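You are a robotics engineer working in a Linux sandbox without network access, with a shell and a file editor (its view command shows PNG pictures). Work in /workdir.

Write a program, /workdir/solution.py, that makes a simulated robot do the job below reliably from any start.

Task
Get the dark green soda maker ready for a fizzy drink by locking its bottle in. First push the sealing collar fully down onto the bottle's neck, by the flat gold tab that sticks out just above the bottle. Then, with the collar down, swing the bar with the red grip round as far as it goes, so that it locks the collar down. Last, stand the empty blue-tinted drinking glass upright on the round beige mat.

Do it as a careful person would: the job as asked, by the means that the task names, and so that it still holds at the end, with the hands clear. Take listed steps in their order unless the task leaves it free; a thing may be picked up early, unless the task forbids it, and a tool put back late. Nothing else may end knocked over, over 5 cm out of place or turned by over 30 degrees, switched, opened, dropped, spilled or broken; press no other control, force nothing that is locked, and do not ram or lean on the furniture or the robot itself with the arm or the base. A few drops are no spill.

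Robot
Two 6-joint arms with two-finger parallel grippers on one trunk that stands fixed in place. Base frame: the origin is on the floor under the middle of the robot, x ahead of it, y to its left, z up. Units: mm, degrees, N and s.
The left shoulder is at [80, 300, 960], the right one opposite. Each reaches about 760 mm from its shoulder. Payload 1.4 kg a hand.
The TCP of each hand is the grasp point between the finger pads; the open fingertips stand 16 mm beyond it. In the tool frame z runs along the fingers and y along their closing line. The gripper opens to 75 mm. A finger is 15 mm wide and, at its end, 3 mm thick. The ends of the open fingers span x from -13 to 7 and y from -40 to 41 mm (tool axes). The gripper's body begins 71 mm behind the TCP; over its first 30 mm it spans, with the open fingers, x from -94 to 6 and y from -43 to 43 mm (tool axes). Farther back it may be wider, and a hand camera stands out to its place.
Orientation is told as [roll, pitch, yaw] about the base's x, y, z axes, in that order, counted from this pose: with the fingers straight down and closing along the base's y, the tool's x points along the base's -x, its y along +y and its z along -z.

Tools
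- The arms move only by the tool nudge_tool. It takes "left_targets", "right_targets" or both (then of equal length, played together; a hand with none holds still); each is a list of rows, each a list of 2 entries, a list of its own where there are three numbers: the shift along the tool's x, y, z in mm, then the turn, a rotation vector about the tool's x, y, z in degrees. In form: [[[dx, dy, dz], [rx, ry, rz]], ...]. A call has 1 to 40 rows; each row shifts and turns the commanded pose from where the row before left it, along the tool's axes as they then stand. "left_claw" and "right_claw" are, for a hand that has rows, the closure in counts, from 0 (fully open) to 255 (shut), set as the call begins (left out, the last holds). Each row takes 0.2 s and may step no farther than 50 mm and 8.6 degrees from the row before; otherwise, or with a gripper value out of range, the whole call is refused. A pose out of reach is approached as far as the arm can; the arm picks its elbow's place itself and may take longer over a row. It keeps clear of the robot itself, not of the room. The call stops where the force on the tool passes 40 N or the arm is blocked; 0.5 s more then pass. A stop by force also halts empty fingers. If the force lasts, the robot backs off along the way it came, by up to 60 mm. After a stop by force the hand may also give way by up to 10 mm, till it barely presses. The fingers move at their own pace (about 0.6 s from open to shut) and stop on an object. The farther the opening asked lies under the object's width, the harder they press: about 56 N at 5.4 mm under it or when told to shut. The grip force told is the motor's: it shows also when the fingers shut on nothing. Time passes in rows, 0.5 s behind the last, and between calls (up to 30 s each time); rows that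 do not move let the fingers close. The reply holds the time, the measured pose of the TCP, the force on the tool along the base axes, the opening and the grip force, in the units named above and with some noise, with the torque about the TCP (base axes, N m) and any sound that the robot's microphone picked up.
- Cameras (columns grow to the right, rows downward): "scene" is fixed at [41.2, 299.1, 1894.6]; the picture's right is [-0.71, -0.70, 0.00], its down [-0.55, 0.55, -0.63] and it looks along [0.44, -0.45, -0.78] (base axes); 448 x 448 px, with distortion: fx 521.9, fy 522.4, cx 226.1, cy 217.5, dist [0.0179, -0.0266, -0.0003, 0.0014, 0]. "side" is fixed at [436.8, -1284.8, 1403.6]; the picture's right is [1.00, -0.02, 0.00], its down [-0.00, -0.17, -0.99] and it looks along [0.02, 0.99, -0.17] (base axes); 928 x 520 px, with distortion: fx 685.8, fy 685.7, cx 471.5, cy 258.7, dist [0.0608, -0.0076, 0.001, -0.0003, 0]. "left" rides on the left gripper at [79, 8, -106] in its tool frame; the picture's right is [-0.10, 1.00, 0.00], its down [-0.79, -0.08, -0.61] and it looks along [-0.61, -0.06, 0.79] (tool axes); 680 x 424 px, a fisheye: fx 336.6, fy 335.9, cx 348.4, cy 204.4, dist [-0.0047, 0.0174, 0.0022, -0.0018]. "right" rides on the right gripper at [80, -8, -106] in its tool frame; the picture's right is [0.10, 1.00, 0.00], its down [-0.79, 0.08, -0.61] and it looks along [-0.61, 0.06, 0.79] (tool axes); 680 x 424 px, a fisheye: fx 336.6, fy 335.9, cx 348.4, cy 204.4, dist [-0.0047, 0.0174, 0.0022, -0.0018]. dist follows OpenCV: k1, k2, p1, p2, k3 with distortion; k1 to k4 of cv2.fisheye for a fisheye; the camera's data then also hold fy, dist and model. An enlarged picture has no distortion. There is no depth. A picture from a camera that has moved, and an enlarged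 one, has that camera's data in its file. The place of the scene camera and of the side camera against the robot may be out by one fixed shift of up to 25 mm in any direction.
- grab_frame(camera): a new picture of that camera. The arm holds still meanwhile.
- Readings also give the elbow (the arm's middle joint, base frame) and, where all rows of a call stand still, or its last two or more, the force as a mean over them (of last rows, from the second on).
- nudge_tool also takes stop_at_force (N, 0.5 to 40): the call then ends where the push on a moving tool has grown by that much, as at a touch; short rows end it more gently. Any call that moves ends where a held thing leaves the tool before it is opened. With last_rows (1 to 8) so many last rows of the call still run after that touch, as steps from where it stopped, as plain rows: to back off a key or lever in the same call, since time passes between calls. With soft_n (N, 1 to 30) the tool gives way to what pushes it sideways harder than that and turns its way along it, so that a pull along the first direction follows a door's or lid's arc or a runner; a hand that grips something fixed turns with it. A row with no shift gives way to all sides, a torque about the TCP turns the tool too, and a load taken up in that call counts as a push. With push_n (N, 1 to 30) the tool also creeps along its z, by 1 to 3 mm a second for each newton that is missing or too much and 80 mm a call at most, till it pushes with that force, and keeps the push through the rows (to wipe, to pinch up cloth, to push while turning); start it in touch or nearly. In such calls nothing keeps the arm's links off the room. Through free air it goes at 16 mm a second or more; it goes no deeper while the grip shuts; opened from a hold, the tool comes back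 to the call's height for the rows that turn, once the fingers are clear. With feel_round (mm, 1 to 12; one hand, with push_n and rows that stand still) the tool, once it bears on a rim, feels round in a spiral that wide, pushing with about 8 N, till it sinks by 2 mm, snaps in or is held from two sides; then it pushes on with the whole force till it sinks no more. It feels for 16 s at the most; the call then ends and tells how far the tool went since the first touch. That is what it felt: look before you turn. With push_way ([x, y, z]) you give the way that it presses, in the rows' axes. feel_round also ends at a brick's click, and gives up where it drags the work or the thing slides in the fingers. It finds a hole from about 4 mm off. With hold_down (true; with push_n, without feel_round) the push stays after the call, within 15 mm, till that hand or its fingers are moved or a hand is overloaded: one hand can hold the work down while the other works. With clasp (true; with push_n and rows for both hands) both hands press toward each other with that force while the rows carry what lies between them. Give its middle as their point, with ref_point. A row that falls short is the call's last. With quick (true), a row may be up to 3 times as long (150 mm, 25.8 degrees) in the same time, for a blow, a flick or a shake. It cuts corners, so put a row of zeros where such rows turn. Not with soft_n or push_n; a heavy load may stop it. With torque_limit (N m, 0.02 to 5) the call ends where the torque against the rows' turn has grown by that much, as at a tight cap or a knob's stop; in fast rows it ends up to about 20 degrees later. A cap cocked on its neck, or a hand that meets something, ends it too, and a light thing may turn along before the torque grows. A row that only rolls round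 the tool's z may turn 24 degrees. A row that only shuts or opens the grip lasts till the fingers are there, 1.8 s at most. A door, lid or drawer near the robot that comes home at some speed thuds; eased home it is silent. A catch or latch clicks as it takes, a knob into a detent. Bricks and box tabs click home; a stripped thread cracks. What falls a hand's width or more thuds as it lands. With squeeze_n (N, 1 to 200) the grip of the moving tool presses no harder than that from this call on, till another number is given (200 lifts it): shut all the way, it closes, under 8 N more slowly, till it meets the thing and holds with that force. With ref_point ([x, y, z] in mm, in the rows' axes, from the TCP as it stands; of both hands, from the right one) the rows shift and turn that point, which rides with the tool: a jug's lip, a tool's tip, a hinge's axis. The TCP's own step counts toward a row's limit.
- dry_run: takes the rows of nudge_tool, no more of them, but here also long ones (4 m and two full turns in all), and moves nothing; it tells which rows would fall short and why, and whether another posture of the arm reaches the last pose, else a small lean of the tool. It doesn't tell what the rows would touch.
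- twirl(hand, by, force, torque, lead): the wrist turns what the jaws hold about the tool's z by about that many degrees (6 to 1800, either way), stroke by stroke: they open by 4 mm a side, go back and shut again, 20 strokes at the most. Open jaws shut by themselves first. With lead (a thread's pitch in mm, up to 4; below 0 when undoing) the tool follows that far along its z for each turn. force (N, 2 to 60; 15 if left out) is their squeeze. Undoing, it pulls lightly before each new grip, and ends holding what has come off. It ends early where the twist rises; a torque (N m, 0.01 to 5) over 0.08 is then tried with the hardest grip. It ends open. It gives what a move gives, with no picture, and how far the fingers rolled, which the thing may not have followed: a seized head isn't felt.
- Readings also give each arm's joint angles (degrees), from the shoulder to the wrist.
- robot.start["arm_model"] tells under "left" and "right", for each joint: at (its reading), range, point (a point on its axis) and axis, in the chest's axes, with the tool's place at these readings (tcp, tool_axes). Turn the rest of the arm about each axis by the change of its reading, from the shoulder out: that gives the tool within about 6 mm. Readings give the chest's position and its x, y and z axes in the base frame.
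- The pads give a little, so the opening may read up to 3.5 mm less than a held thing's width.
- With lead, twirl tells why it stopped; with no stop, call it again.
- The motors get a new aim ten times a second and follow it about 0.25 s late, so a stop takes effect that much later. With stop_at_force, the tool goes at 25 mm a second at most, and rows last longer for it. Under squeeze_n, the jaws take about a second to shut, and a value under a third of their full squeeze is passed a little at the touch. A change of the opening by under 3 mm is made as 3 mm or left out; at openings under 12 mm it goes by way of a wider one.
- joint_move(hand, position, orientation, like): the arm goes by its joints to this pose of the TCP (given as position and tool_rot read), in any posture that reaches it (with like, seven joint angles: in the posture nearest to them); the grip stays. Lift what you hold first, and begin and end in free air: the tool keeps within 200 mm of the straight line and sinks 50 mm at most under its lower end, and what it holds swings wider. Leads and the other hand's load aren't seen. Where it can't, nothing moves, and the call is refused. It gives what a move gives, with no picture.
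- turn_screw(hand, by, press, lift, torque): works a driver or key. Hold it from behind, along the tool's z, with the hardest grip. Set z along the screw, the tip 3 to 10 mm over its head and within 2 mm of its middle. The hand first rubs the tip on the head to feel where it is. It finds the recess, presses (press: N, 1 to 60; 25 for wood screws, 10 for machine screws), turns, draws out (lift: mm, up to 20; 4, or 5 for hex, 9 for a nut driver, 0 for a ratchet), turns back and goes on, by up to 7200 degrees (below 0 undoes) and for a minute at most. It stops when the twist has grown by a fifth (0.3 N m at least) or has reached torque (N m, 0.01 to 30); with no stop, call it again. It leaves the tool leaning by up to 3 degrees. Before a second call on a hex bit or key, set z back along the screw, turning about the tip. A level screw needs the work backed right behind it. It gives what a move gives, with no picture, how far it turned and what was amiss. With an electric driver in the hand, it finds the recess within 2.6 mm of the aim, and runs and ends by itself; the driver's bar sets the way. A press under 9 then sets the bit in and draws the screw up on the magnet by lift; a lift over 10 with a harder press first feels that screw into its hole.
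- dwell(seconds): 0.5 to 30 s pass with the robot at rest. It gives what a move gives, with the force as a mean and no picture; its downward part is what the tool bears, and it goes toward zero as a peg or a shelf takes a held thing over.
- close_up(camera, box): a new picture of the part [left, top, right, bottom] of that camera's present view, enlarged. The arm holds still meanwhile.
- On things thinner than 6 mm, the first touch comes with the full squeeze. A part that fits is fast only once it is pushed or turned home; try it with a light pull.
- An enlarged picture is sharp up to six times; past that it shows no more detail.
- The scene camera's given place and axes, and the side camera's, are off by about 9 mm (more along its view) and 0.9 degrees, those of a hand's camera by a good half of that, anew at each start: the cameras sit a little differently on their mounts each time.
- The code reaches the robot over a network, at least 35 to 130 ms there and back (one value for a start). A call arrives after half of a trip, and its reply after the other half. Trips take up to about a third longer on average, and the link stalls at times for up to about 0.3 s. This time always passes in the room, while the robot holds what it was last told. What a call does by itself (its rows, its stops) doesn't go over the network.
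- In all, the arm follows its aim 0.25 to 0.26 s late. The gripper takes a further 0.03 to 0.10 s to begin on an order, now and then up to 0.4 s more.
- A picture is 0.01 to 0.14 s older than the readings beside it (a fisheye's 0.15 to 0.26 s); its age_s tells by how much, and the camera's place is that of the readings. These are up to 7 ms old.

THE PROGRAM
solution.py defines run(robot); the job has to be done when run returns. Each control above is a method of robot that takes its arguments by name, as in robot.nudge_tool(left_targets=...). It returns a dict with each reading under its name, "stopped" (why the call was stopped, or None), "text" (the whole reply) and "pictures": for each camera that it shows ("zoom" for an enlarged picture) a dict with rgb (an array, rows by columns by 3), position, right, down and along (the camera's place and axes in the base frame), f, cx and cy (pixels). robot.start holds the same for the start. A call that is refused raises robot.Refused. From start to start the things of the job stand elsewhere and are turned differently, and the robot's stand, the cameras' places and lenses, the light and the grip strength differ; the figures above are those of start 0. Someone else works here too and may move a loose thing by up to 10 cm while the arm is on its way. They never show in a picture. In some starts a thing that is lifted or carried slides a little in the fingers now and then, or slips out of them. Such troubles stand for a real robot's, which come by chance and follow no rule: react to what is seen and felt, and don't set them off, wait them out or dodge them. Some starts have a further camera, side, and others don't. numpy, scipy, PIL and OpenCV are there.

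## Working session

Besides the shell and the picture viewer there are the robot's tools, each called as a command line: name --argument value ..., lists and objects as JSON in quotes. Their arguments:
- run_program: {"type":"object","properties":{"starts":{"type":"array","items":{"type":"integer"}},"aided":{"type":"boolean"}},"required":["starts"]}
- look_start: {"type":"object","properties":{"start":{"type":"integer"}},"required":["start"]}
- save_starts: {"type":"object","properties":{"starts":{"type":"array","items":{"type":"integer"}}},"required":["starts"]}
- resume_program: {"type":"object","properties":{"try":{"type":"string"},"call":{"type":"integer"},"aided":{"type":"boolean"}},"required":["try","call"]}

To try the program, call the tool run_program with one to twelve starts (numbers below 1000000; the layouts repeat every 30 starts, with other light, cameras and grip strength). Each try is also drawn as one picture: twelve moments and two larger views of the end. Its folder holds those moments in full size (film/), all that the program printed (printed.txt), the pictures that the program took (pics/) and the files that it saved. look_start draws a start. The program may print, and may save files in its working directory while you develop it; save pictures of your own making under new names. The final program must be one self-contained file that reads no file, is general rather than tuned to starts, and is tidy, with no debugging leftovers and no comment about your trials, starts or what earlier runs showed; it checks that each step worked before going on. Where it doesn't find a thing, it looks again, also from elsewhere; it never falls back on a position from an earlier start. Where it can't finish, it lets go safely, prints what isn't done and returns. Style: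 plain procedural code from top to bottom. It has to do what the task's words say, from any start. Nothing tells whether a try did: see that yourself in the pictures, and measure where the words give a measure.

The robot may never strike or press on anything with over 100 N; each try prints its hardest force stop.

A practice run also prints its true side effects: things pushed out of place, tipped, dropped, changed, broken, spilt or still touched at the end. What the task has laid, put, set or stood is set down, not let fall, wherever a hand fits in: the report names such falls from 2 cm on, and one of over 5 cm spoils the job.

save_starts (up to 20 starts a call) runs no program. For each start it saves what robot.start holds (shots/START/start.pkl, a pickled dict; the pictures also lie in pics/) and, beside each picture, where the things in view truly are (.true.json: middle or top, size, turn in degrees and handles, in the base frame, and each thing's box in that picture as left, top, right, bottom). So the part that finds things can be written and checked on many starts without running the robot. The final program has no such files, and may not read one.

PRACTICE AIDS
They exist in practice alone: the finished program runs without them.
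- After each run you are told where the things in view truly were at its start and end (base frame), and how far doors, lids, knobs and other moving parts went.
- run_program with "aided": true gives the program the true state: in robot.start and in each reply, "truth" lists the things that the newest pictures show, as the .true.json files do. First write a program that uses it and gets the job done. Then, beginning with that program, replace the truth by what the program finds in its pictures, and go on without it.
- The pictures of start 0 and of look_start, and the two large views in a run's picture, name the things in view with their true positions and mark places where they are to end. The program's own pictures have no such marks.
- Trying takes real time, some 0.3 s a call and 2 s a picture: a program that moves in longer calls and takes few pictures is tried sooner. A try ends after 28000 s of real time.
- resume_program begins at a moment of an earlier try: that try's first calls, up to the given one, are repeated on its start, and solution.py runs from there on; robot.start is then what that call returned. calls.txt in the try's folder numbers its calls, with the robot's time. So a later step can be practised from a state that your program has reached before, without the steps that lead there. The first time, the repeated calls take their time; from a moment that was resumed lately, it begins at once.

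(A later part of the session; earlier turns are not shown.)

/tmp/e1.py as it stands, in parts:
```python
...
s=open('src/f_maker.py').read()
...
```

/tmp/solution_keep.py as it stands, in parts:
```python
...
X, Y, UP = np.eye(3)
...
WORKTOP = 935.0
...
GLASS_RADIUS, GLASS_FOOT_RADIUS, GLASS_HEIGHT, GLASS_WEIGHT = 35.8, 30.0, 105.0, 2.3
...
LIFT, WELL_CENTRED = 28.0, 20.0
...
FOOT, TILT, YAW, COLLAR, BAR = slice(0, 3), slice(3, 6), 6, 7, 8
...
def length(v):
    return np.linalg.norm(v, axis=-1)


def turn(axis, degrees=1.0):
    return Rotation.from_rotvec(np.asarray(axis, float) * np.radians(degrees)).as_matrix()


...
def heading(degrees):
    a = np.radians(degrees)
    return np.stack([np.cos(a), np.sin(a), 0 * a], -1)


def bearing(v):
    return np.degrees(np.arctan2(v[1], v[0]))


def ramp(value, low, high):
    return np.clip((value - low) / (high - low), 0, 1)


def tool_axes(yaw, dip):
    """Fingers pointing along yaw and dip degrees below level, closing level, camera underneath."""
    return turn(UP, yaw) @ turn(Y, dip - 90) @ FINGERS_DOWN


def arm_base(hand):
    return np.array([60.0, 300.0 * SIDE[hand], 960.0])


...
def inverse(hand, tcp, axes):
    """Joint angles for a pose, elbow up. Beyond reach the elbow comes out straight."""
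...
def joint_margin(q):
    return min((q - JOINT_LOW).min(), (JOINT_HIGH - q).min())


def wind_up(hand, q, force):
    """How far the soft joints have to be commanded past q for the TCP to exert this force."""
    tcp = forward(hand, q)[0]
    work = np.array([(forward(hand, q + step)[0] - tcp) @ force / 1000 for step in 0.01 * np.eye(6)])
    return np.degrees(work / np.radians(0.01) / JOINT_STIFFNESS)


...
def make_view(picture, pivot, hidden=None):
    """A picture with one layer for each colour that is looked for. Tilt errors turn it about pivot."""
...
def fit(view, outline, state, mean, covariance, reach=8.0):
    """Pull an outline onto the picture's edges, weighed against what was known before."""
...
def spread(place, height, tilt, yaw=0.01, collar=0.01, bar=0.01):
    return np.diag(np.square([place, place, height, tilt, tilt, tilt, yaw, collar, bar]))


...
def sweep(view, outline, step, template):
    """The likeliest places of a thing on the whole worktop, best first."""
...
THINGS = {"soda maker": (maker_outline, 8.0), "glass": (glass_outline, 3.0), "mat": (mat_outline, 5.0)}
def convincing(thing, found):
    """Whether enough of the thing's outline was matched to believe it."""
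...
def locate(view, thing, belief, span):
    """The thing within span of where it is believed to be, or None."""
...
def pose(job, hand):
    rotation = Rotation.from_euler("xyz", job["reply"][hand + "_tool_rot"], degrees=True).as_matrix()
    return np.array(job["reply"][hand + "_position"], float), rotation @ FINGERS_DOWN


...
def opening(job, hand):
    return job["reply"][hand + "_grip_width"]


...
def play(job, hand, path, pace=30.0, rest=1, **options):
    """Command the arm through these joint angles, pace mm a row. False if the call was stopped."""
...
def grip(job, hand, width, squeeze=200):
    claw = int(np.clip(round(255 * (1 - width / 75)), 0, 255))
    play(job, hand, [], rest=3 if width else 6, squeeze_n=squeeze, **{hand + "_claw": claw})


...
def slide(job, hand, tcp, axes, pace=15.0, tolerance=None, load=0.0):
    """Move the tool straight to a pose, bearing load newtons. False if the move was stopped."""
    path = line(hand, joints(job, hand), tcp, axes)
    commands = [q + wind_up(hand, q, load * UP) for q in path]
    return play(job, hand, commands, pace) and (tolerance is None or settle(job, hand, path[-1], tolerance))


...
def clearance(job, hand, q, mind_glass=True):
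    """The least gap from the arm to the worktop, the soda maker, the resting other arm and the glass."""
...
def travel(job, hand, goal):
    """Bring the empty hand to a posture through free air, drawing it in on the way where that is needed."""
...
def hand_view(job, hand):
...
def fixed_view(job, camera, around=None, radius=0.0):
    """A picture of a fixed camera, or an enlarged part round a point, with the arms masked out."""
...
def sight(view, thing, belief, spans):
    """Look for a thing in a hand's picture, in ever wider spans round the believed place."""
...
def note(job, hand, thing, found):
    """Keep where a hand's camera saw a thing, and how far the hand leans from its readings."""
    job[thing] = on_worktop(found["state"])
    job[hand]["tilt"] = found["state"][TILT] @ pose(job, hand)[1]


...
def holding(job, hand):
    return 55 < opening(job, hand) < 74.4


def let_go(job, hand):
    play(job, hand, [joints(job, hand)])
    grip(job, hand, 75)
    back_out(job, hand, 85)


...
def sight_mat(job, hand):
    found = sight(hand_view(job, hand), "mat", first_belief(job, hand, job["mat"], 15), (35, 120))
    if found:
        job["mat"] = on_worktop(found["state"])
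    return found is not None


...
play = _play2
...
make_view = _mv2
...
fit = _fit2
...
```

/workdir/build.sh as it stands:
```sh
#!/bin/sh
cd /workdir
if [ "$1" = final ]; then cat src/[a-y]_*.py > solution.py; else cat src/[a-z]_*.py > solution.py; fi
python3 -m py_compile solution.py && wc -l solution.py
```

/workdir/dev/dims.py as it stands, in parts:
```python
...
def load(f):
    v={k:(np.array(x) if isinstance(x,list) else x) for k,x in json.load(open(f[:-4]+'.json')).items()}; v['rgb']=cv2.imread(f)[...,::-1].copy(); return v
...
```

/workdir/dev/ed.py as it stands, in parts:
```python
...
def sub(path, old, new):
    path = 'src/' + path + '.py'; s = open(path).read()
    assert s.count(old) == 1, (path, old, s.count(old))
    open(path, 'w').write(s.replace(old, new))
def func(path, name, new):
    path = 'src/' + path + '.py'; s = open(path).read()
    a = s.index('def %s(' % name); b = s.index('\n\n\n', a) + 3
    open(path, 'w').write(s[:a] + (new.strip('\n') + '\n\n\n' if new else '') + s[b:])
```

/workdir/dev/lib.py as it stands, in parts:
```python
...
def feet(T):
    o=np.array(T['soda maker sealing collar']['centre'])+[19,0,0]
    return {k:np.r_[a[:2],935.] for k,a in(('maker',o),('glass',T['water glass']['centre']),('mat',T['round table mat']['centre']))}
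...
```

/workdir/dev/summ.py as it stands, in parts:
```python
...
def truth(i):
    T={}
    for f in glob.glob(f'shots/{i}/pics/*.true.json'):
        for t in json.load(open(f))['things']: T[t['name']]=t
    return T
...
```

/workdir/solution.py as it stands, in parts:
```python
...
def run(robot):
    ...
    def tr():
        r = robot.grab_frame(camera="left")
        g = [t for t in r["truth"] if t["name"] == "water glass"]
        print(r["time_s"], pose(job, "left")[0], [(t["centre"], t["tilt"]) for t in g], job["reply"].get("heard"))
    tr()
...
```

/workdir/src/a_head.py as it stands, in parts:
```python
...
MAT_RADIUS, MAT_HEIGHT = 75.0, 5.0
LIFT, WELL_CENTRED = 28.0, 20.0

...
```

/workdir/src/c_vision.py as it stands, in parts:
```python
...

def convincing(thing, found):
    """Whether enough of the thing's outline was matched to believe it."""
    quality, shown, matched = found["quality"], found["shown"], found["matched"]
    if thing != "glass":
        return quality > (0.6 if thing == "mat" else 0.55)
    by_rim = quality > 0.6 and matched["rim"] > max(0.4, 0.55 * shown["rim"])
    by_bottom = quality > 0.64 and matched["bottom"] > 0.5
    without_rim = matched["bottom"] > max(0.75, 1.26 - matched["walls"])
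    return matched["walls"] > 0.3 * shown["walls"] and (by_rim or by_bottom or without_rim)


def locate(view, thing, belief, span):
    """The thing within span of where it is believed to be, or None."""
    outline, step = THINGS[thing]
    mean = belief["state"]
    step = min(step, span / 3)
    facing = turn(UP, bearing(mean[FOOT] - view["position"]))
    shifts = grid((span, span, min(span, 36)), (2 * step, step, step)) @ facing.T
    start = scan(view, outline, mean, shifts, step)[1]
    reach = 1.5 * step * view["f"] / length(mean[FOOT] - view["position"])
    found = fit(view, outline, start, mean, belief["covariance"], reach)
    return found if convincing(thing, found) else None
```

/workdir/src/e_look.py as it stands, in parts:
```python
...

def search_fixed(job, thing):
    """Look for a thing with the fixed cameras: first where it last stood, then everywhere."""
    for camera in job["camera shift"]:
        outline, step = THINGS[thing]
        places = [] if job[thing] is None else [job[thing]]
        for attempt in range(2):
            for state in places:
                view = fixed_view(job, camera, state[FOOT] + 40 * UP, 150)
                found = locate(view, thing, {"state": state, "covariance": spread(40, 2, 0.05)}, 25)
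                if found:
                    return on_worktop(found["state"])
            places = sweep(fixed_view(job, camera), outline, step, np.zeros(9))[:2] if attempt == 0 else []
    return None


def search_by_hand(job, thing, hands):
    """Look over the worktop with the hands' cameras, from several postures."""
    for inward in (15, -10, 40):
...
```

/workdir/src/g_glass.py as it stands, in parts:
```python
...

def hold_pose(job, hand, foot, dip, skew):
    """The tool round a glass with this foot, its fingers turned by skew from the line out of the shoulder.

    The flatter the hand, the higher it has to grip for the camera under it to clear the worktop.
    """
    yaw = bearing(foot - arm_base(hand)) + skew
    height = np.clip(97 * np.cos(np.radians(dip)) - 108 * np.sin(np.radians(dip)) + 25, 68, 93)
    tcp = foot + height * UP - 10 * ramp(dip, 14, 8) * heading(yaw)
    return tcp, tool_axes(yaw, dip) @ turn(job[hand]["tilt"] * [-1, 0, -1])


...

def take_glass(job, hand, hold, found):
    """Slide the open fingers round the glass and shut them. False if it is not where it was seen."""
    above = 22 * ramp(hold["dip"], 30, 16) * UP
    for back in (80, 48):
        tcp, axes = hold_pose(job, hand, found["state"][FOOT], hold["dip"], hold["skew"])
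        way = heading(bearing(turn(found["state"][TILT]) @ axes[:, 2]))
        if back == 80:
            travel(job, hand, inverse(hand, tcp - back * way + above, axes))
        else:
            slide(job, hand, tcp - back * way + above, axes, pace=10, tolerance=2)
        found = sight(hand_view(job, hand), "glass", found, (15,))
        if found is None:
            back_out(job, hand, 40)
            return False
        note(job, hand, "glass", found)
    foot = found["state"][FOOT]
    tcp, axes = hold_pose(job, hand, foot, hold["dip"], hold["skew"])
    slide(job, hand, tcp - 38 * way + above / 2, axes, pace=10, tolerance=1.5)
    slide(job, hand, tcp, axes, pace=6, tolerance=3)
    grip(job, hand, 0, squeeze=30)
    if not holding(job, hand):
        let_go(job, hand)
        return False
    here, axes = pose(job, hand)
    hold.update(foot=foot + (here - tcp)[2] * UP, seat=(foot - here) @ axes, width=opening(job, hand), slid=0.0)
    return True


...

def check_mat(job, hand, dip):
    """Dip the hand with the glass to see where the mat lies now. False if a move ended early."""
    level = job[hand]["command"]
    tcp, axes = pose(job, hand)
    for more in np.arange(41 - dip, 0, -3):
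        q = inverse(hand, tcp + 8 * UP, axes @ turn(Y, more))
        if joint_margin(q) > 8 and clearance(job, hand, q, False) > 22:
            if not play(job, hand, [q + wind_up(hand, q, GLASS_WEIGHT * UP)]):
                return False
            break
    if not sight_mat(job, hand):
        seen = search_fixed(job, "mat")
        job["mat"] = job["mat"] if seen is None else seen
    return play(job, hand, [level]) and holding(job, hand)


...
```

```bash
cd /workdir && sed -i 's/print(r\["time_s"\], pose/print(job["reply"].get("time_s"), pose/' solution.py
```

```text
(no output)
```

resume_program --try "021_start67" --call 75 --aided true

```text
start 67: the program ran to its end; ended at 114 s after 19 calls; force stops 0; side effects: soda glass is still touched; picture: runs/023_start67/film.png
truly, at the start (base frame, mm): soda maker sealing collar middle [661.0, -150.0, 1187.0], slid to 0.3 (shut 0.0, open 8.0); soda maker lock bar middle [674.0, -209.0, 1194.0], turned to 0.0 degrees (shut 0.0, open 40.0); water glass middle [712.0, 23.0, 988.0], turned -150.0 degrees; round table mat middle [578.0, -335.0, 937.0], turned -58.0 degrees; front ring minus button middle [523.0, 327.0, 941.0], slid to -0.0 (shut 0.0, open 2.0); front ring plus button middle [523.0, 267.0, 941.0], slid to -0.0 (shut 0.0, open 2.0); front ring switch middle [522.0, 359.0, 944.0], turned to -8.0 degrees (shut -8.0, open 8.0); back ring minus button middle [523.0, 177.0, 941.0], slid to -0.0 (shut 0.0, open 2.0); back ring plus button middle [523.0, 117.0, 941.0], slid to -0.0 (shut 0.0, open 2.0); back ring switch middle [522.0, 85.0, 944.0], turned to -8.0 degrees (shut -8.0, open 8.0); cutlery drawer middle [583.0, 190.0, 756.0], slid to 0.0 (shut 0.0, open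 377.0); soda bottle middle [680.0, -150.0, 1062.0], turned -90.0 degrees; pan cupboard door middle [438.0, -330.0, 493.0], turned to 0.0 degrees (shut 0.0, open 90.0); tea towel drawer middle [599.0, 190.0, 560.0], slid to 0.0 (shut 0.0, open 377.0)
truly, at the end (base frame, mm): soda maker sealing collar middle [661.0, -150.0, 1179.0], slid to 8.0 (shut 0.0, open 8.0); soda maker lock bar middle [660.0, -172.0, 1194.0], turned to 40.0 degrees (shut 0.0, open 40.0); water glass middle [670.0, -6.0, 994.0], turned -144.0 degrees; round table mat middle [578.0, -335.0, 937.0], turned -58.0 degrees; back ring switch middle [522.0, 85.0, 944.0], turned to -8.0 degrees (shut -8.0, open 8.0); back ring plus button middle [523.0, 117.0, 941.0], slid to -0.0 (shut 0.0, open 2.0); soda bottle middle [680.0, -150.0, 1062.0], turned -90.0 degrees; back ring minus button middle [523.0, 177.0, 941.0], slid to -0.0 (shut 0.0, open 2.0); soda maker middle [722.0, -150.0, 1092.0], turned -90.0 degrees; front ring plus button middle [523.0, 267.0, 941.0], slid to -0.0 (shut 0.0, open 2.0); soda maker gas button middle [690.0, -150.0, 1253.0], slid to -0.0 (shut 0.0, open 2.0); cutlery drawer middle [583.0, 190.0, 756.0], slid to 0.0 (shut 0.0, open 377.0); front ring minus button middle [523.0, 327.0, 941.0], slid to -0.0 (shut 0.0, open 2.0); front ring switch middle [522.0, 359.0, 944.0], turned to -8.0 degrees (shut -8.0, open 8.0); capsule coffee machine cord middle [953.0, -277.0, 1003.0]
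truly, parts that move: soda maker sealing collar slides from 0 (shut) to 8 (open) mm: 0.3 at the start, 0.3 to 8 on the way, 8 at the end; soda maker lock bar turns from 0 (shut) to 40 (open) degrees: 0 at the start, 0 to 40 on the way, 40 at the end; front ring minus button slides from 0 (shut) to 2 (open) mm: -0 at the start, -0 to -0 on the way, -0 at the end; front ring plus button slides from 0 (shut) to 2 (open) mm: -0 at the start, -0 to -0 on the way, -0 at the end; front ring switch turns from -8 (shut) to 8 (open) degrees: -8 at the start, -8 to -8 on the way, -8 at the end; back ring minus button slides from 0 (shut) to 2 (open) mm: -0 at the start, -0 to -0 on the way, -0 at the end; back ring plus button slides from 0 (shut) to 2 (open) mm: -0 at the start, -0 to -0 on the way, -0 at the end; back ring switch turns from -8 (shut) to 8 (open) degrees: -8 at the start, -8 to -8 on the way, -8 at the end
105.6 [ 584.4   59.4 1094.7] [([712.0, 23.0, 988.0], 0)] None
106.6 [ 596.5   50.8 1076.7] [([684.0, 17.0, 988.0], 0)] None
107.7 [ 610.2   44.5 1071.3] [([641.0, 7.0, 988.0], 0)] None
108.7 [ 621.    37.7 1077.7] [([649.0, 4.0, 991.0], 8)] None
109.7 [ 630.7   32.4 1079. ] [([655.0, 0.0, 993.0], 15)] None
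110.7 [ 635.3   31.1 1055.9] [([663.0, -3.0, 994.0], 23)] None
111.7 [ 636.4   31.5 1038.1] [([670.0, -6.0, 994.0], 31)] None
112.5 [ 636.4   31.6 1038.2] [([670.0, -6.0, 994.0], 31)] None
113.3 [ 636.4   31.6 1038.2] [([670.0, -6.0, 994.0], 31)] None
114.1 [ 636.4   31.6 1038.2] [([670.0, -6.0, 994.0], 31)] None
```

```bash
cd /workdir && cp /tmp/solution_keep.py solution.py && cat dev/lib.py | head -40; cat dev/t12.py; cat dev/ed.py; grep -h "search_fixed/locate mat_o" runs/01[6-9]*/log.txt runs/02[01]*/log.txt | awk '{print $(NF-2), $NF}' | sort | uniq -c | awk '{printf "%s:%s(%s) ", $2,$3,$1}'
```

```text
import glob,pickle,json
exec(''.join(open(f).read() for f in sorted(glob.glob('/workdir/src/[a-y]_*.py'))))
from cam import tile
from summ import truth
np.set_printoptions(precision=1,suppress=True,linewidth=170)
def pose_of(reply, hand):
    return np.array(reply[hand + "_position"], float), Rotation.from_euler("xyz", reply[hand + "_tool_rot"], degrees=True).as_matrix() @ FINGERS_DOWN
def draw(im,view,outline,state,col=(0,255,255),k=1):
    v=tilted(view,state[TILT])
    for p in outline(state,v['position']):
        for a in project(v,p['points']): cv2.circle(im,tuple(np.round(a*k+(k-1)/2).astype(int).tolist()),1,col,-1)
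    return im
def feet(T):
    o=np.array(T['soda maker sealing collar']['centre'])+[19,0,0]
    return {k:np.r_[a[:2],935.] for k,a in(('maker',o),('glass',T['water glass']['centre']),('mat',T['round table mat']['centre']))}
def standing_at(p): return np.r_[p[:2], WORKTOP, np.zeros(6)]
import sys,re,glob
rows=[]
for r in sorted(glob.glob('runs/'+sys.argv[1]+'/log.txt')):
    for l in open(r):
        m=re.match(r'FIT (\d+) (\S+) glass \[(.*?)\] q (\S+) rim (\d+)/(\d+) bottom (\d+)/(\d+) walls (\d+)/(\d+)',l)
        if m:
            q=float(m[4]); a=list(map(int,m.groups()[4:]))
            old=(a[2]>85 and a[4]>40) or (q>0.6 and a[0]>max(40,.55*a[1]))
            if not old and q>0.55: rows.append((q,r.split('/')[1],m[1],m[2][:10],a,[round(float(x)) for x in m[3].split()[:6]]))
seen=set()
for r in sorted(rows):
    if (r[1],r[2]) in seen: continue
    seen.add((r[1],r[2]))
    if r[0]<0.74: print(*r)
print(len(rows),sum(r[0]>=0.74 for r in rows))
import re
def sub(path, old, new):
    path = 'src/' + path + '.py'; s = open(path).read()
    assert s.count(old) == 1, (path, old, s.count(old))
    open(path, 'w').write(s.replace(old, new))
def func(path, name, new):
    path = 'src/' + path + '.py'; s = open(path).read()
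    a = s.index('def %s(' % name); b = s.index('\n\n\n', a) + 3
    open(path, 'w').write(s[:a] + (new.strip('\n') + '\n\n\n' if new else '') + s[b:])
0.08:4/4(1) 0.11:5/5(1) 0.14:6/27(1) 0.17:6/15(1) 0.21:11/52(1) 0.25:12/26(1) 0.27:13/51(1) 0.36:18/27(1) 0.39:19/29(1) 0.43:18/30(1) 0.44:22/37(1) 0.44:22/40(1) 0.47:44/94(1) 0.49:30/62(1) 0.57:36/63(1) 0.65:65/100(1) 0.67:56/84(1) 0.70:31/45(1) 0.83:34/34(1) 0.88:68/77(1) 0.89:44/44(1) 0.89:58/65(1) 0.89:88/100(1) 0.90:86/95(1) 0.92:62/68(1) 0.92:83/90(1) 0.94:93/98(1) 0.97:77/80(1) 0.97:80/83(1) 0.99:41/41(1) 0.99:94/95(1) 0.99:98/100(1) 1.00:100/100(21) 1.00:55/55(1) 1.00:62/62(1) 1.00:69/69(1) 1.00:72/72(1) 1.00:83/83(1) 1.00:87/87(1) 1.00:88/88(1) 1.00:90/90(2) 1.00:91/91(3) 1.00:93/93(1) 1.00:94/94(2) 1.00:95/95(1) 1.00:97/97(1) 1.00:98/98(1) 
```

```bash
cd /workdir && cat dev/summ.py | head -20; cat > dev/t17.py <<'EOF'
import sys; sys.path.insert(0,'/workdir/dev')
from lib import *
from multiprocessing import Pool
def one(r):
    n=int(r.split('start')[1].split('/')[0]); true=feet(truth(n%30))['mat']; out=[]
    for i,l in enumerate(pickle.load(open(r,'rb'))):
        for f in l['fits']:
            if f['outline']=='mat_outline' and 'search_fixed' in f['who']:
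                v=make_view(l['pic'],l['pivot'],l['hidden']); res=[]
                for h in (2,15):
                    g=fit(v,mat_outline,f['start'],f['mean'],spread(40,h,0.05),f['reach'])
                    res.append('q%.2f %3d/%3d z%4d'%(g['quality'],100*g['matched']['mat'],100*g['shown']['mat'],g['state'][2]-935))
                out.append((f['res']['quality'],r.split('/')[1],i,'miss %4d'%length((f['res']['state'][:3]-true)[:2]),*res))
    return out
rs=[r for g in sys.argv[1:] for r in sorted(glob.glob('runs/'+g+'/log.pkl'))]
for row in sorted(sum(Pool(4).map(one,rs),[])):
    if row[0]<0.99 or '1.00' not in row[-1]: print(*row[1:])
EOF
python3 dev/t17.py '01[6-9]*' '02[01]*'
```

```text
import pickle,json,glob,sys
import numpy as np
def truth(i):
    T={}
    for f in glob.glob(f'shots/{i}/pics/*.true.json'):
        for t in json.load(open(f))['things']: T[t['name']]=t
    return T
if __name__=='__main__':
  for i in range(30):
    s=pickle.load(open(f'shots/{i}/start.pkl','rb')); T=truth(i)
    E={'centre':None,'yaw':None,'size':None,'handles':[None],'shut_open':None,'pivot':None,'axis':None,'now':None}
    m=T.get('soda maker',E);c=T.get('soda maker sealing collar',E);b=T.get('soda maker lock bar',E);g=T.get('water glass',E);t=T.get('round table mat',E)
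    print(i,len(s['pictures']),'M',m['centre'],m['yaw'],'tab',c['handles'][0],c['shut_open'],'bar',b['handles'][0],b['pivot'],b['shut_open'],b['now'])
    print('   G',g['centre'],g['size'],'mat',t['centre'],t['size'],'L',s['left_position'],'R',s['right_position'],'cam',s['pictures']['scene']['position'],s['pictures']['scene']['f'], s['pictures']['side']['position'] if 'side' in s['pictures'] else None)
019_start29 61 miss    4 q0.10   4/  4 z   0 q0.10   4/  4 z   0
019_start29 37 miss   11 q0.13   5/  5 z   0 q0.17   6/  6 z   0
019_start21 20 miss  262 q0.17   6/ 27 z   0 q0.26  11/ 30 z  -1
021_start48 21 miss  438 q0.17   6/ 15 z   0 q0.23   9/ 15 z  -4
019_start29 40 miss  760 q0.21  11/ 52 z   0 q0.23  12/ 54 z   5
019_start29 20 miss  432 q0.30  12/ 26 z   0 q0.43  18/ 26 z   6
019_start29 39 miss  764 q0.27  13/ 51 z   0 q0.27  13/ 51 z  -1
019_start29 63 miss  435 q0.43  18/ 27 z   0 q0.30  12/ 23 z   5
019_start21 21 miss  344 q0.46  19/ 29 z   0 q0.46  19/ 27 z  -5
021_start48 20 miss  356 q0.43  18/ 30 z   0 q0.43  18/ 30 z   0
018_start16 20 miss  428 q0.53  22/ 40 z   0 q0.60  25/ 41 z  -7
018_start16 21 miss  341 q0.53  22/ 37 z   0 q0.50  20/ 37 z -12
021_start32 23 miss   20 q0.47  44/ 94 z   2 q0.98  90/ 91 z  29
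019_start29 64 miss  983 q0.49  30/ 62 z   0 q0.50  31/ 63 z   0
019_start29 21 miss  983 q0.57  36/ 63 z   0 q0.53  34/ 65 z  -2
021_start31 22 miss    6 q0.65  65/100 z   2 q1.00 100/100 z  42
019_start26 24 miss   11 q0.67  56/ 84 z   2 q1.00 100/100 z  23
021_start32 24 miss  347 q0.70  31/ 45 z   0 q0.64  29/ 45 z  10
021_start30 22 miss   19 q0.83  34/ 34 z   0 q0.83  34/ 34 z  -3
021_start38 20 miss   13 q0.88  68/ 77 z   1 q1.00  77/ 77 z  17
019_start20 42 miss    4 q1.00  44/ 44 z   1 q1.00  45/ 45 z   9
019_start27 20 miss    6 q0.89  88/100 z   3 q1.00 100/100 z  21
021_start31 44 miss    7 q0.89  58/ 65 z   0 q1.00  66/ 66 z  45
021_start34 20 miss   10 q0.90  86/ 95 z   1 q0.90  86/ 95 z  11
019_start17 20 miss   16 q0.92  62/ 68 z  -1 q1.00  69/ 69 z -18
018_start10 22 miss    7 q0.92  83/ 90 z  -1 q1.00  91/ 91 z -24
021_start145 20 miss   14 q0.94  93/ 98 z   2 q0.94  93/ 98 z   8
018_start15 35 miss    7 q0.97  77/ 80 z   0 q0.97  77/ 80 z   1
019_start29 65 miss   11 q0.97  80/ 83 z   2 q0.93  79/ 84 z  11
020_start37 23 miss   15 q0.99  94/ 95 z   0 q0.97  93/ 95 z  -1
019_start23 22 miss    3 q0.99  98/100 z   3 q1.00 100/100 z  21
017_start25 65 miss   30 q1.00  90/ 90 z   2 q0.98  88/ 90 z   9
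```

```bash
cd /workdir && cat > dev/t18.py <<'EOF'
import sys; sys.path.insert(0,'/workdir/dev')
from lib import *
from multiprocessing import Pool
def back(v,s):
    ray=s[:3]-v['position']; return s[:3]+ray*(935-s[2])/ray[2]
def one(r):
    n=int(r.split('start')[1].split('/')[0]); T=feet(truth(n%30)); out=[]; first=True
    for i,l in enumerate(pickle.load(open(r,'rb'))):
        for k,f in enumerate(l['fits']):
            if sys.argv[1]=='g' and f['outline']=='glass_outline' and 'search_fixed' in f['who']:
                v=make_view(l['pic'],l['pivot'],l['hidden']); res=[]
                for h in (2,15):
                    g=fit(v,glass_outline,f['start'],f['mean'],spread(40,h,0.05),f['reach'])
                    res.append('q%.2f %s z%4d miss %3d|'%(g['quality'],'CN'[not convincing('glass',g)],g['state'][2]-935,length((back(v,g['state'])-T['glass'])[:2])))
                out.append((g['quality'],r.split('/')[1],i,*res,[int(100*x) for x in g['matched'].values()]))
            if sys.argv[1]=='m' and f['outline']=='maker_outline' and 'find_maker' in f['who'] and k==0 and i<4:
                v=make_view(l['pic'],l['pivot'],l['hidden']); res=[]
                for h in (3.2,15):
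                    g=fit(v,maker_outline,f['start'],f['mean'],spread(20,h,0.1,yaw=15),f['reach'])
                    res.append('q%.2f z%4d yaw %3d miss %3d|'%(g['quality'],g['state'][2]-935,g['state'][6],length((back(v,g['state'])-T['maker'])[:2])))
                out.append((g['quality'],r.split('/')[1],i,*res))
    return out
rs=[r for g in sys.argv[2:] for r in sorted(glob.glob('runs/'+g+'/log.pkl'))]
for row in sorted(sum(Pool(4).map(one,rs),[])):
    if 0.4<row[0]<0.9: print(*row[1:])
EOF
python3 dev/t18.py g '01[6-9]*' '02[01]*'; echo; python3 dev/t18.py m '01[89]*' '02[01]*'
```

```text
021_start33 26 q0.44 N z   0 miss 614| q0.43 N z -16 miss 607| [52, 4, 20]
016_start2 21 q0.50 N z   0 miss  17| q0.50 N z   0 miss  17| [41, 0, 0]
017_start2 21 q0.52 N z   0 miss  18| q0.52 N z  -1 miss  18| [43, 0, 0]
020_start55 22 q0.56 N z   0 miss  11| q0.56 N z  -6 miss  11| [70, 62, 20]
017_start25 30 q0.58 N z   0 miss  98| q0.57 N z  -1 miss  98| [75, 20, 50]
016_start2 40 q0.57 N z   0 miss  17| q0.57 N z  -1 miss  17| [47, 0, 0]
016_start2 42 q0.57 N z   0 miss  17| q0.57 N z  -1 miss  17| [47, 0, 0]
021_start33 22 q0.56 N z   0 miss  19| q0.57 N z  -3 miss  19| [60, 66, 41]
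017_start25 36 q0.58 N z   0 miss  95| q0.57 N z   0 miss  95| [77, 16, 41]
017_start25 53 q0.59 N z   0 miss  97| q0.59 N z   0 miss  97| [75, 20, 58]
017_start25 72 q0.59 N z   0 miss  97| q0.59 N z   0 miss  97| [75, 20, 58]
017_start25 74 q0.59 N z   0 miss  97| q0.59 N z   0 miss  97| [77, 20, 54]
017_start25 66 q0.58 N z   0 miss  95| q0.59 N z   0 miss  95| [77, 20, 50]
021_start36 22 q0.60 C z   0 miss  14| q0.59 N z  -2 miss  14| [72, 58, 33]
017_start25 38 q0.57 N z   0 miss  95| q0.60 N z   0 miss  95| [77, 20, 45]
017_start25 32 q0.60 C z   0 miss  98| q0.60 C z   0 miss  98| [77, 20, 58]
017_start25 49 q0.60 C z   0 miss  95| q0.60 C z  -1 miss  95| [77, 20, 54]
017_start25 55 q0.59 N z   0 miss  97| q0.61 C z   0 miss  97| [77, 20, 62]
017_start25 68 q0.63 C z   0 miss  95| q0.62 C z   0 miss  95| [77, 20, 62]
017_start6 21 q0.62 N z   0 miss  12| q0.64 C z  -8 miss  12| [68, 79, 37]
019_start21 25 q0.67 N z   0 miss  13| q0.69 C z  -9 miss  13| [83, 70, 37]
020_start115 25 q0.72 N z   0 miss  16| q0.72 N z   2 miss  16| [60, 0, 0]
019_start27 22 q0.75 C z   0 miss  12| q0.74 C z   6 miss  12| [79, 100, 37]
018_start12 22 q0.68 N z  -1 miss   8| q0.77 N z -21 miss   8| [100, 95, 12]
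019_start26 26 q0.77 N z   1 miss  34| q0.78 N z  14 miss  34| [97, 100, 16]
020_start115 22 q0.78 N z   0 miss  14| q0.78 N z  -5 miss  14| [100, 100, 12]
021_start44 22 q0.77 N z  -1 miss   0| q0.78 N z -14 miss   0| [100, 87, 25]
021_start44 26 q0.76 C z  -2 miss  14| q0.79 C z -12 miss  12| [97, 83, 37]
019_start17 22 q0.64 N z  -1 miss  16| q0.80 N z -26 miss  16| [100, 100, 20]
021_start35 22 q0.81 N z  -1 miss   5| q0.81 N z -10 miss   4| [100, 100, 25]
021_start38 22 q0.81 C z   0 miss  17| q0.81 C z   7 miss  17| [91, 100, 41]
021_start44 25 q0.74 N z  -2 miss  13| q0.81 C z -13 miss  12| [100, 83, 41]
017_start25 21 q0.81 N z   0 miss  21| q0.81 N z   2 miss  20| [100, 0, 0]
016_start2 69 q0.82 C z   0 miss 354| q0.82 C z   0 miss 354| [100, 87, 41]
017_start13 21 q0.82 N z   0 miss   4| q0.82 N z  -3 miss   4| [100, 100, 29]
021_start31 24 q0.54 N z   1 miss  20| q0.82 C z  26 miss  21| [100, 91, 37]
021_start34 22 q0.82 C z   0 miss  13| q0.82 C z   2 miss  13| [100, 91, 37]
018_start16 25 q0.74 C z   1 miss  10| q0.84 C z  14 miss   9| [100, 100, 37]
019_start20 24 q0.83 C z   0 miss  12| q0.84 C z  -3 miss  12| [100, 100, 37]
019_start28 22 q0.77 N z  -1 miss   6| q0.84 C z -22 miss   6| [100, 100, 37]
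016_start11 21 q0.84 C z   0 miss   5| q0.86 C z  -4 miss   5| [100, 87, 54]
016_start25 21 q0.86 N z   0 miss  21| q0.86 N z   2 miss  21| [100, 0, 12]
016_start7 21 q0.76 C z  -1 miss  13| q0.88 C z -28 miss  11| [100, 100, 50]
016_start7 34 q0.89 C z   0 miss 275| q0.88 C z -10 miss 274| [68, 29, 37]
018_start11 24 q0.86 C z   0 miss   7| q0.88 C z  -4 miss   7| [100, 100, 50]
021_start30 24 q0.81 C z  -1 miss  16| q0.88 C z -22 miss  16| [100, 91, 58]
021_start31 27 q0.86 C z   3 miss  41| q0.88 C z   9 miss  42| [100, 100, 50]
021_start67 22 q0.82 C z   0 miss   8| q0.88 C z -10 miss   8| [100, 100, 50]
020_start85 22 q0.88 C z   0 miss  19| q0.88 C z  -1 miss  19| [100, 0, 20]
018_start15 24 q0.88 C z  -1 miss   3| q0.89 C z  -7 miss   3| [100, 100, 54]

018_start11 3 q0.56 z   1 yaw   0 miss  12| q0.57 z   5 yaw   0 miss  13|
021_start30 3 q0.63 z   6 yaw  -1 miss  49| q0.59 z   9 yaw   0 miss  51|
021_start44 3 q0.71 z  -2 yaw   1 miss  16| q0.73 z  -3 yaw   1 miss  16|
021_start48 3 q0.75 z   6 yaw   0 miss  24| q0.74 z   8 yaw   0 miss  25|
020_start55 3 q0.75 z   1 yaw   2 miss  18| q0.76 z   2 yaw   2 miss  18|
019_start17 3 q0.81 z   1 yaw   0 miss   3| q0.81 z   3 yaw   0 miss   3|
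021_start34 3 q0.82 z   1 yaw  -1 miss  47| q0.81 z   3 yaw  -1 miss  50|
021_start36 3 q0.79 z   0 yaw  -3 miss 191| q0.82 z   3 yaw  -3 miss 194|
021_start44 2 q0.85 z  -2 yaw   0 miss  14| q0.82 z -11 yaw   0 miss  12|
018_start15 3 q0.77 z   3 yaw  -2 miss  45| q0.84 z   6 yaw  -1 miss  45|
019_start29 3 q0.84 z   8 yaw   0 miss  30| q0.84 z  13 yaw   0 miss  31|
021_start32 2 q0.73 z   5 yaw   0 miss  68| q0.84 z  26 yaw   0 miss  60|
018_start12 3 q0.84 z   2 yaw  -1 miss  32| q0.85 z   4 yaw  -1 miss  36|
018_start12 2 q0.87 z   0 yaw   0 miss  13| q0.86 z   3 yaw   0 miss  13|
021_start48 2 q0.91 z   2 yaw   0 miss  39| q0.87 z   6 yaw   0 miss  38|
019_start20 3 q0.83 z   2 yaw   0 miss  19| q0.87 z   8 yaw   0 miss  21|
021_start38 3 q0.88 z  -1 yaw  -1 miss  13| q0.87 z  -5 yaw  -1 miss  14|
021_start67 3 q0.88 z  -1 yaw   0 miss  13| q0.88 z  -2 yaw   0 miss  14|
019_start29 2 q0.91 z   1 yaw   0 miss  17| q0.88 z   5 yaw   0 miss  17|
018_start10 2 q0.89 z  -1 yaw   0 miss  23| q0.88 z  -7 yaw   0 miss  22|
020_start55 2 q0.88 z   1 yaw   0 miss  23| q0.88 z   6 yaw   0 miss  22|
021_start34 2 q0.87 z   2 yaw   0 miss  20| q0.88 z  12 yaw   0 miss  19|
019_start27 2 q0.89 z   3 yaw   0 miss  35| q0.89 z  10 yaw   0 miss  34|
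021_start30 2 q0.89 z   0 yaw   0 miss  54| q0.89 z  -1 yaw   0 miss  54|
021_start67 2 q0.89 z   1 yaw   0 miss   6| q0.89 z   3 yaw   0 miss   6|
018_start11 2 q0.92 z   0 yaw   0 miss  12| q0.89 z   2 yaw   0 miss  12|
018_start15 2 q0.90 z   1 yaw   0 miss  15| q0.89 z   6 yaw   0 miss  14|
019_start17 2 q0.90 z  -2 yaw   0 miss  11| q0.90 z  -7 yaw   0 miss  10|
019_start20 2 q0.90 z   5 yaw   0 miss  11| q0.90 z  10 yaw   0 miss  11|
```

```bash
cd /workdir && cp -r src /tmp/src_v21 && python3 - <<'EOF'
exec(open('dev/ed.py').read())
func('c_vision','convincing','''
def convincing(thing, found):
    """Whether enough of the thing's outline was matched to believe it."""
    quality, shown, matched = found["quality"], found["shown"], found["matched"]
    if thing != "glass":
        return quality > (0.6 if thing == "mat" else 0.55)
    if matched["rim"] > 0.85 and matched["bottom"] > 0.8:
        return True
    by_rim = quality > 0.6 and matched["rim"] > max(0.4, 0.55 * shown["rim"])
    by_bottom = quality > 0.64 and matched["bottom"] > 0.5
    without_rim = matched["bottom"] > max(0.75, 1.26 - matched["walls"])
    return matched["walls"] > 0.3 * shown["walls"] and (by_rim or by_bottom or without_rim)
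''')
sub('c_vision','''    return found if convincing(thing, found) else None
''','''    as_expected = span <= 15 and length((found["state"] - mean)[FOOT]) < 5 and found["quality"] > 0.52
    return found if as_expected or convincing(thing, found) else None
''')
func('e_look','search_fixed','''
def search_fixed(job, thing):
    """Look for a thing with the fixed cameras: first where it last stood, then everywhere."""
    outline, step = THINGS[thing]
    for camera in job["camera shift"]:
        places = [] if job[thing] is None else [job[thing]]
        for attempt in range(2):
            for state in places:
                view = fixed_view(job, camera, state[FOOT] + 40 * UP, 150)
                found = locate(view, thing, {"state": state, "covariance": spread(40, 15, 0.05)}, 25)
                if found and found["quality"] > 0.72:
                    # These cameras tell the direction better than the distance.
                    ray = found["state"][FOOT] - view["position"]
                    return np.r_[view["position"] + ray * (WORKTOP - view["position"][2]) / ray[2], np.zeros(6)]
            places = sweep(fixed_view(job, camera), outline, step, np.zeros(9))[:2] if attempt == 0 else []
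    return None
''')
func('g_glass','take_glass','''
def dipped(job, hand, tcp, axes, most):
    """These axes dipped by up to so many degrees more, as far as the arm has room."""
    for more in np.arange(most, 0, -3):
        q = inverse(hand, tcp, axes @ turn(Y, more))
        if joint_margin(q) > 8 and clearance(job, hand, q, False) > 22:
            return axes @ turn(Y, more)
    return axes


def reach_for_glass(job, hand, hold, found):
    """Come down before the glass in short steps, looking after each. Its foot, or None if it has moved."""
    for back, high in ((92, 1.0), (82, 0.5), (76, 0.0), (48, 0.0)):
        foot = found["state"][FOOT]
        tcp, axes = hold_pose(job, hand, foot, hold["dip"], hold["skew"], back)
        tcp[2] += high * (foot[2] + OVER_GLASS - tcp[2])
        axes = dipped(job, hand, tcp, axes, high * (45 - hold["dip"]))
        if high == 1:
            travel(job, hand, inverse(hand, tcp, axes))
        else:
            slide(job, hand, tcp, axes, pace=12, tolerance=2 if back < 50 else None)
        found = sight(hand_view(job, hand), "glass", found, (15,))
        if found:
            note(job, hand, "glass", found)
        if found is None or length((found["state"][FOOT] - foot)[:2]) > 12:
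            slide(job, hand, np.r_[tcp[:2], foot[2] + OVER_GLASS + 10], axes)
            return None
    return found["state"][FOOT]


def take_glass(job, hand, hold, found):
    """Slide the open fingers round the glass and shut them. False if it is not where it was seen."""
    foot = reach_for_glass(job, hand, hold, found)
    if foot is None:
        return False
    slide(job, hand, *hold_pose(job, hand, foot, hold["dip"], hold["skew"], 38), pace=10, tolerance=1.5)
    tcp, axes = hold_pose(job, hand, foot, hold["dip"], hold["skew"])
    slide(job, hand, tcp, axes, pace=6, tolerance=3)
    grip(job, hand, 0, squeeze=30)
    if not holding(job, hand):
        let_go(job, hand)
        return False
    here, axes = pose(job, hand)
    hold.update(foot=foot + (here - tcp)[2] * UP, seat=(foot - here) @ axes, width=opening(job, hand), slid=0.0)
    return True
''')
func('g_glass','hold_pose','''
def hold_pose(job, hand, foot, dip, skew, back=0.0):
    """The tool round a glass with this foot, or back from there on its way in.

    The fingers are turned by skew from the line out of the shoulder. The flatter the hand, the
    higher it has to be for the camera under it to clear the worktop.
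    """
    yaw = bearing(foot - arm_base(hand)) + skew
    height = np.clip(97 * np.cos(np.radians(dip)) - 108 * np.sin(np.radians(dip)) + 25, 68, 93)
    height += 22 * ramp(dip, 30, 16) * ramp(back, 28, 48)
    tcp = foot + height * UP - (back + 10 * ramp(dip, 14, 8)) * heading(yaw)
    return tcp, tool_axes(yaw, dip) @ turn(job[hand]["tilt"] * [-1, 0, -1])
''')
func('g_glass','check_mat','''
def check_mat(job, hand, dip):
    """Dip the hand with the glass to see where the mat lies now. False if a move ended early."""
    level = job[hand]["command"]
    tcp, axes = pose(job, hand)
    q = inverse(hand, tcp + 8 * UP, dipped(job, hand, tcp + 8 * UP, axes, 41 - dip))
    if not play(job, hand, [q + wind_up(hand, q, GLASS_WEIGHT * UP)]):
        return False
    if not sight_mat(job, hand):
        seen = search_fixed(job, "mat")
        job["mat"] = job["mat"] if seen is None else seen
    return play(job, hand, [level]) and holding(job, hand)
''')
sub('a_head','LIFT, WELL_CENTRED = 28.0, 20.0','OVER_GLASS, LIFT, WELL_CENTRED = 150.0, 28.0, 20.0')
EOF
python3 - <<'EOF'
import sys; sys.path.insert(0,'/workdir/dev')
from lib import *
# does the true heading of the fingers equal yaw once the tilt is compensated?
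for t in ([5,4,-3],[-6,2,5]):
  job={'left':{'tilt':np.array(t,float)}}
  for dip in (35,6):
    tcp,axes=hold_pose(job,'left',np.array([600,100,935.]),dip,0)
    print(bearing(np.array([600,100,0])-arm_base('left')), bearing(turn(axes@job['left']['tilt'])@axes[:,2]))
EOF
cat src/f_maker.py; ./build.sh
```

```text
-20.32313682966294 -20.19910545094335
-20.32313682966294 -20.225252007246315
-20.32313682966294 -20.42915579256018
-20.32313682966294 -20.408645065957785
# ---------------------------------------------------------------- the soda maker

def maker_pose(state, point, yaw):
    """A level tool pose given in the maker's frame, as the arm has to be told it."""
    return on_maker(state, point), turn(-state[TILT]) @ tool_axes(state[YAW] + yaw, 0)


def bite_pose(state, angle, depth=8.0):
    """The fingers along the bar: their pads on the red grip, their tips on the bar behind it."""
    point = BAR_PIVOT + (BAR_LENGTH - depth) * heading(BAR_REST - angle) + BITE_HEIGHT * UP
    return maker_pose(state, point, BAR_REST - 180 - angle)


def clamp_pose(state, aside):
    """The fingers either side of the tab and the bar's end."""
    return maker_pose(state, [-66, aside, BITE_HEIGHT], 0)


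def hand_for_bar(state, at_work="left"):
    """The arm that does the next step on the bar farthest from its limits, or the one at work if it will do."""
    poses = [clamp_pose(state, -8)] if state[BAR] > BAR_IN_CLAMP else [bite_pose(state, a) for a in (state[BAR], 35)]

    def ease(hand):
        postures = [inverse(hand, *place) for place in poses]
        return min(min(joint_margin(q), (q[2] - JOINT_LOW[2]) / 3, 15) for q in postures)

    return max((at_work, other(at_work)), key=ease)


def sight_maker(job, hand, belief, spans, turned=0.3):
    """Measure the maker with its collar and bar, wherever in their travel those two stand."""
    view, fits = hand_view(job, hand), []
    loose = belief["covariance"] + spread(2 * turned, 0, 0, turned, 3, 8)
    for collar in (0, COLLAR_TRAVEL):
        state = np.r_[belief["state"][:COLLAR], collar, belief["state"][BAR]]
        found = sight(view, "soda maker", {"state": state, "covariance": loose}, spans)
        if found:
            states = [np.r_[found["state"][:BAR], angle] for angle in np.linspace(0, BAR_SWING, 17)]
            state = max(states, key=lambda state: scan(view, maker_outline, state, ZERO[None], 3)[0])
            fits.append(fit(view, maker_outline, state, state, found["covariance"] + spread(1, 1, 0.3, 0.3, 3, 8), 6))
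    return max(fits, key=lambda found: found["quality"], default=None)


def view_maker(job, hand, belief=None, turned=0.3):
    """Stand the open hand before the maker and measure it; from other places too if that fails."""
    places = [(55, 0, 30), (110, 0, 25), (150, -30, 0), (150, 30, 40), (220, 0, 0)]
    for back, aside, up in places[belief is None:]:
        state = job["soda maker"] if belief is None else belief["state"]
        spot = on_maker(state, TAB_SPOT + aside * Y)
        tcp = spot - back * heading(bearing(spot - arm_base(hand))) + up * UP
        posture = inverse(hand, tcp, reaching_axes(hand, tcp, 16 if back < 100 else 26))
        if clearance(job, hand, posture) < 8:
            continue
        travel(job, hand, posture)
        if opening(job, hand) < 70:
            grip(job, hand, 75)
        if belief is None:
            found = sight_maker(job, hand, first_belief(job, hand, state, 25, yaw=1.0), (56, 120))
        else:
            found = sight_maker(job, hand, belief, (12, 56, 120), turned)
        if found:
            note(job, hand, "soda maker", found)
            job["measured by"] = hand
            return found
    raise RuntimeError("the soda maker could not be made out from close by")


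def press_tab(job, hand, state):
    """Set the shut fingertips on the tab and press harder and harder till the collar clicks home."""
    spot = on_maker(state, TAB_SPOT - state[COLLAR] * UP)
    axes = reaching_axes(hand, spot + 30 * UP, 16)
    touch = spot - axes @ FINGERTIP
    grip(job, hand, 0)
    slide(job, hand, touch + 14 * UP, axes, tolerance=2.5)
    slide(job, hand, touch - 3 * UP, axes, pace=6)
    q = inverse(hand, touch - 6 * UP, axes)
    clicked = False
    for force in np.arange(6, 31, 2.0):
        if not play(job, hand, [q + wind_up(hand, q, -force * UP)]) or length(pose(job, hand)[0] - touch) > 45:
            break
        clicked = heard_click(job)
        if clicked:
            break
    play(job, hand, [q], pace=35)
    slide(job, hand, touch + 20 * UP, axes)
    return clicked


def push_collar_down(job, hand, found):
    for _ in range(3):
        clicked = press_tab(job, hand, found["state"])
        found = view_maker(job, hand, found)
        if found["state"][COLLAR] > (0.4 if clicked else 0.8) * COLLAR_TRAVEL:
            return found
    raise RuntimeError("the collar does not stay down")


def line_up(job, hand, found, tcp, axes):
    """Stand the open fingers a little short of a pose on the maker, and measure it anew from there."""
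    travel(job, hand, inverse(hand, tcp - 58 * axes[:, 2], axes))
    if opening(job, hand) < 70:
        grip(job, hand, 75)
    return sight_maker(job, hand, found, (12, 56), turned=3) or view_maker(job, hand, found)


def twist_bar(job, hand, found, depth, weight):
    """Bite the bar and turn it most of the way with the wrist, bearing down on it meanwhile.

    A plain push on the grip would slide the free-standing maker round instead.
    """
    found = line_up(job, hand, found, *bite_pose(found["state"], found["state"][BAR]))
    state = found["state"]
    tcp, axes = bite_pose(state, state[BAR], depth)
    grip(job, hand, 32)
    slide(job, hand, tcp - 35 * axes[:, 2], axes, tolerance=1.5)
    slide(job, hand, tcp, axes, pace=8, tolerance=1.0)
    grip(job, hand, 0)
    if 7 < opening(job, hand) < 18:
        for angle in np.arange(state[BAR], BAR_SWING + 2, 5.4):
            q = inverse(hand, *bite_pose(state, angle, depth))
            if not play(job, hand, [q + wind_up(hand, q, -weight * UP)], pace=20):
                break
            arm = (on_maker(state, BAR_PIVOT) - pose(job, hand)[0]) @ turn(UP, state[YAW])
            reached = BAR_REST - 180 - bearing(arm)
            found = dict(found, state=np.r_[found["state"][:BAR], reached])
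            seen = reached < 29 and sight_maker(job, hand, found, (12,), turned=4)
            if seen:
                found = dict(seen, state=np.r_[seen["state"][:BAR], reached + seen["state"][YAW] - state[YAW]])
            if not seen or abs(seen["state"][YAW] - state[YAW]) > 4:
                break
        play(job, hand, [joints(job, hand)])
    grip(job, hand, 24)
    back_out(job, hand, 60)
    return found


def squeeze_bar_home(job, hand, state):
    """Shut the fingers on the bar's end and the tab's far edge. True if that brought the bar to its stop."""
    parts = maker_parts(state)
    tcp, axes = clamp_pose(state, (parts["grip"][0][1] + parts["tab"][1][1]) / 2)
    slide(job, hand, tcp - 42 * axes[:, 2], axes, tolerance=1.5)
    slide(job, hand, tcp, axes, pace=8, tolerance=1.5)
    play(job, hand, [inverse(hand, *clamp_pose(state, -3))], pace=4, rest=5, squeeze_n=25, **{hand + "_claw": 255})
    clicked = heard_click(job)
    grip(job, hand, 0, squeeze=30)
    home = clicked or heard_click(job) or 42 < opening(job, hand) < 47
    grip(job, hand, 75)
    back_out(job, hand, 60)
    return home


def lock_bar(job, hand, found):
    first_yaw = found["state"][YAW]
    for depth, weight in ((8, 10), (5, 13), (3, 16), (6, 16), (3, 16), (6, 16)):
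        if hand_for_bar(found["state"], hand) != hand:
            draw_in(job, hand)
            hand = other(hand)
            found = view_maker(job, hand, view_maker(job, hand))
        if found["state"][BAR] > BAR_IN_CLAMP:
            found = line_up(job, hand, found, *clamp_pose(found["state"], -14))
            home = squeeze_bar_home(job, hand, found["state"])
            found = line_up(job, hand, found, *clamp_pose(found["state"], -14))
            note(job, hand, "soda maker", found)
            if home and found["state"][BAR] > BAR_SWING - 3:
                draw_in(job, hand)
                return
        elif abs(found["state"][YAW] - first_yaw) < 15:
            found = view_maker(job, hand, twist_bar(job, hand, found, depth, weight), turned=3)
    raise RuntimeError("the bar does not go round to its stop")


1287 solution.py
```

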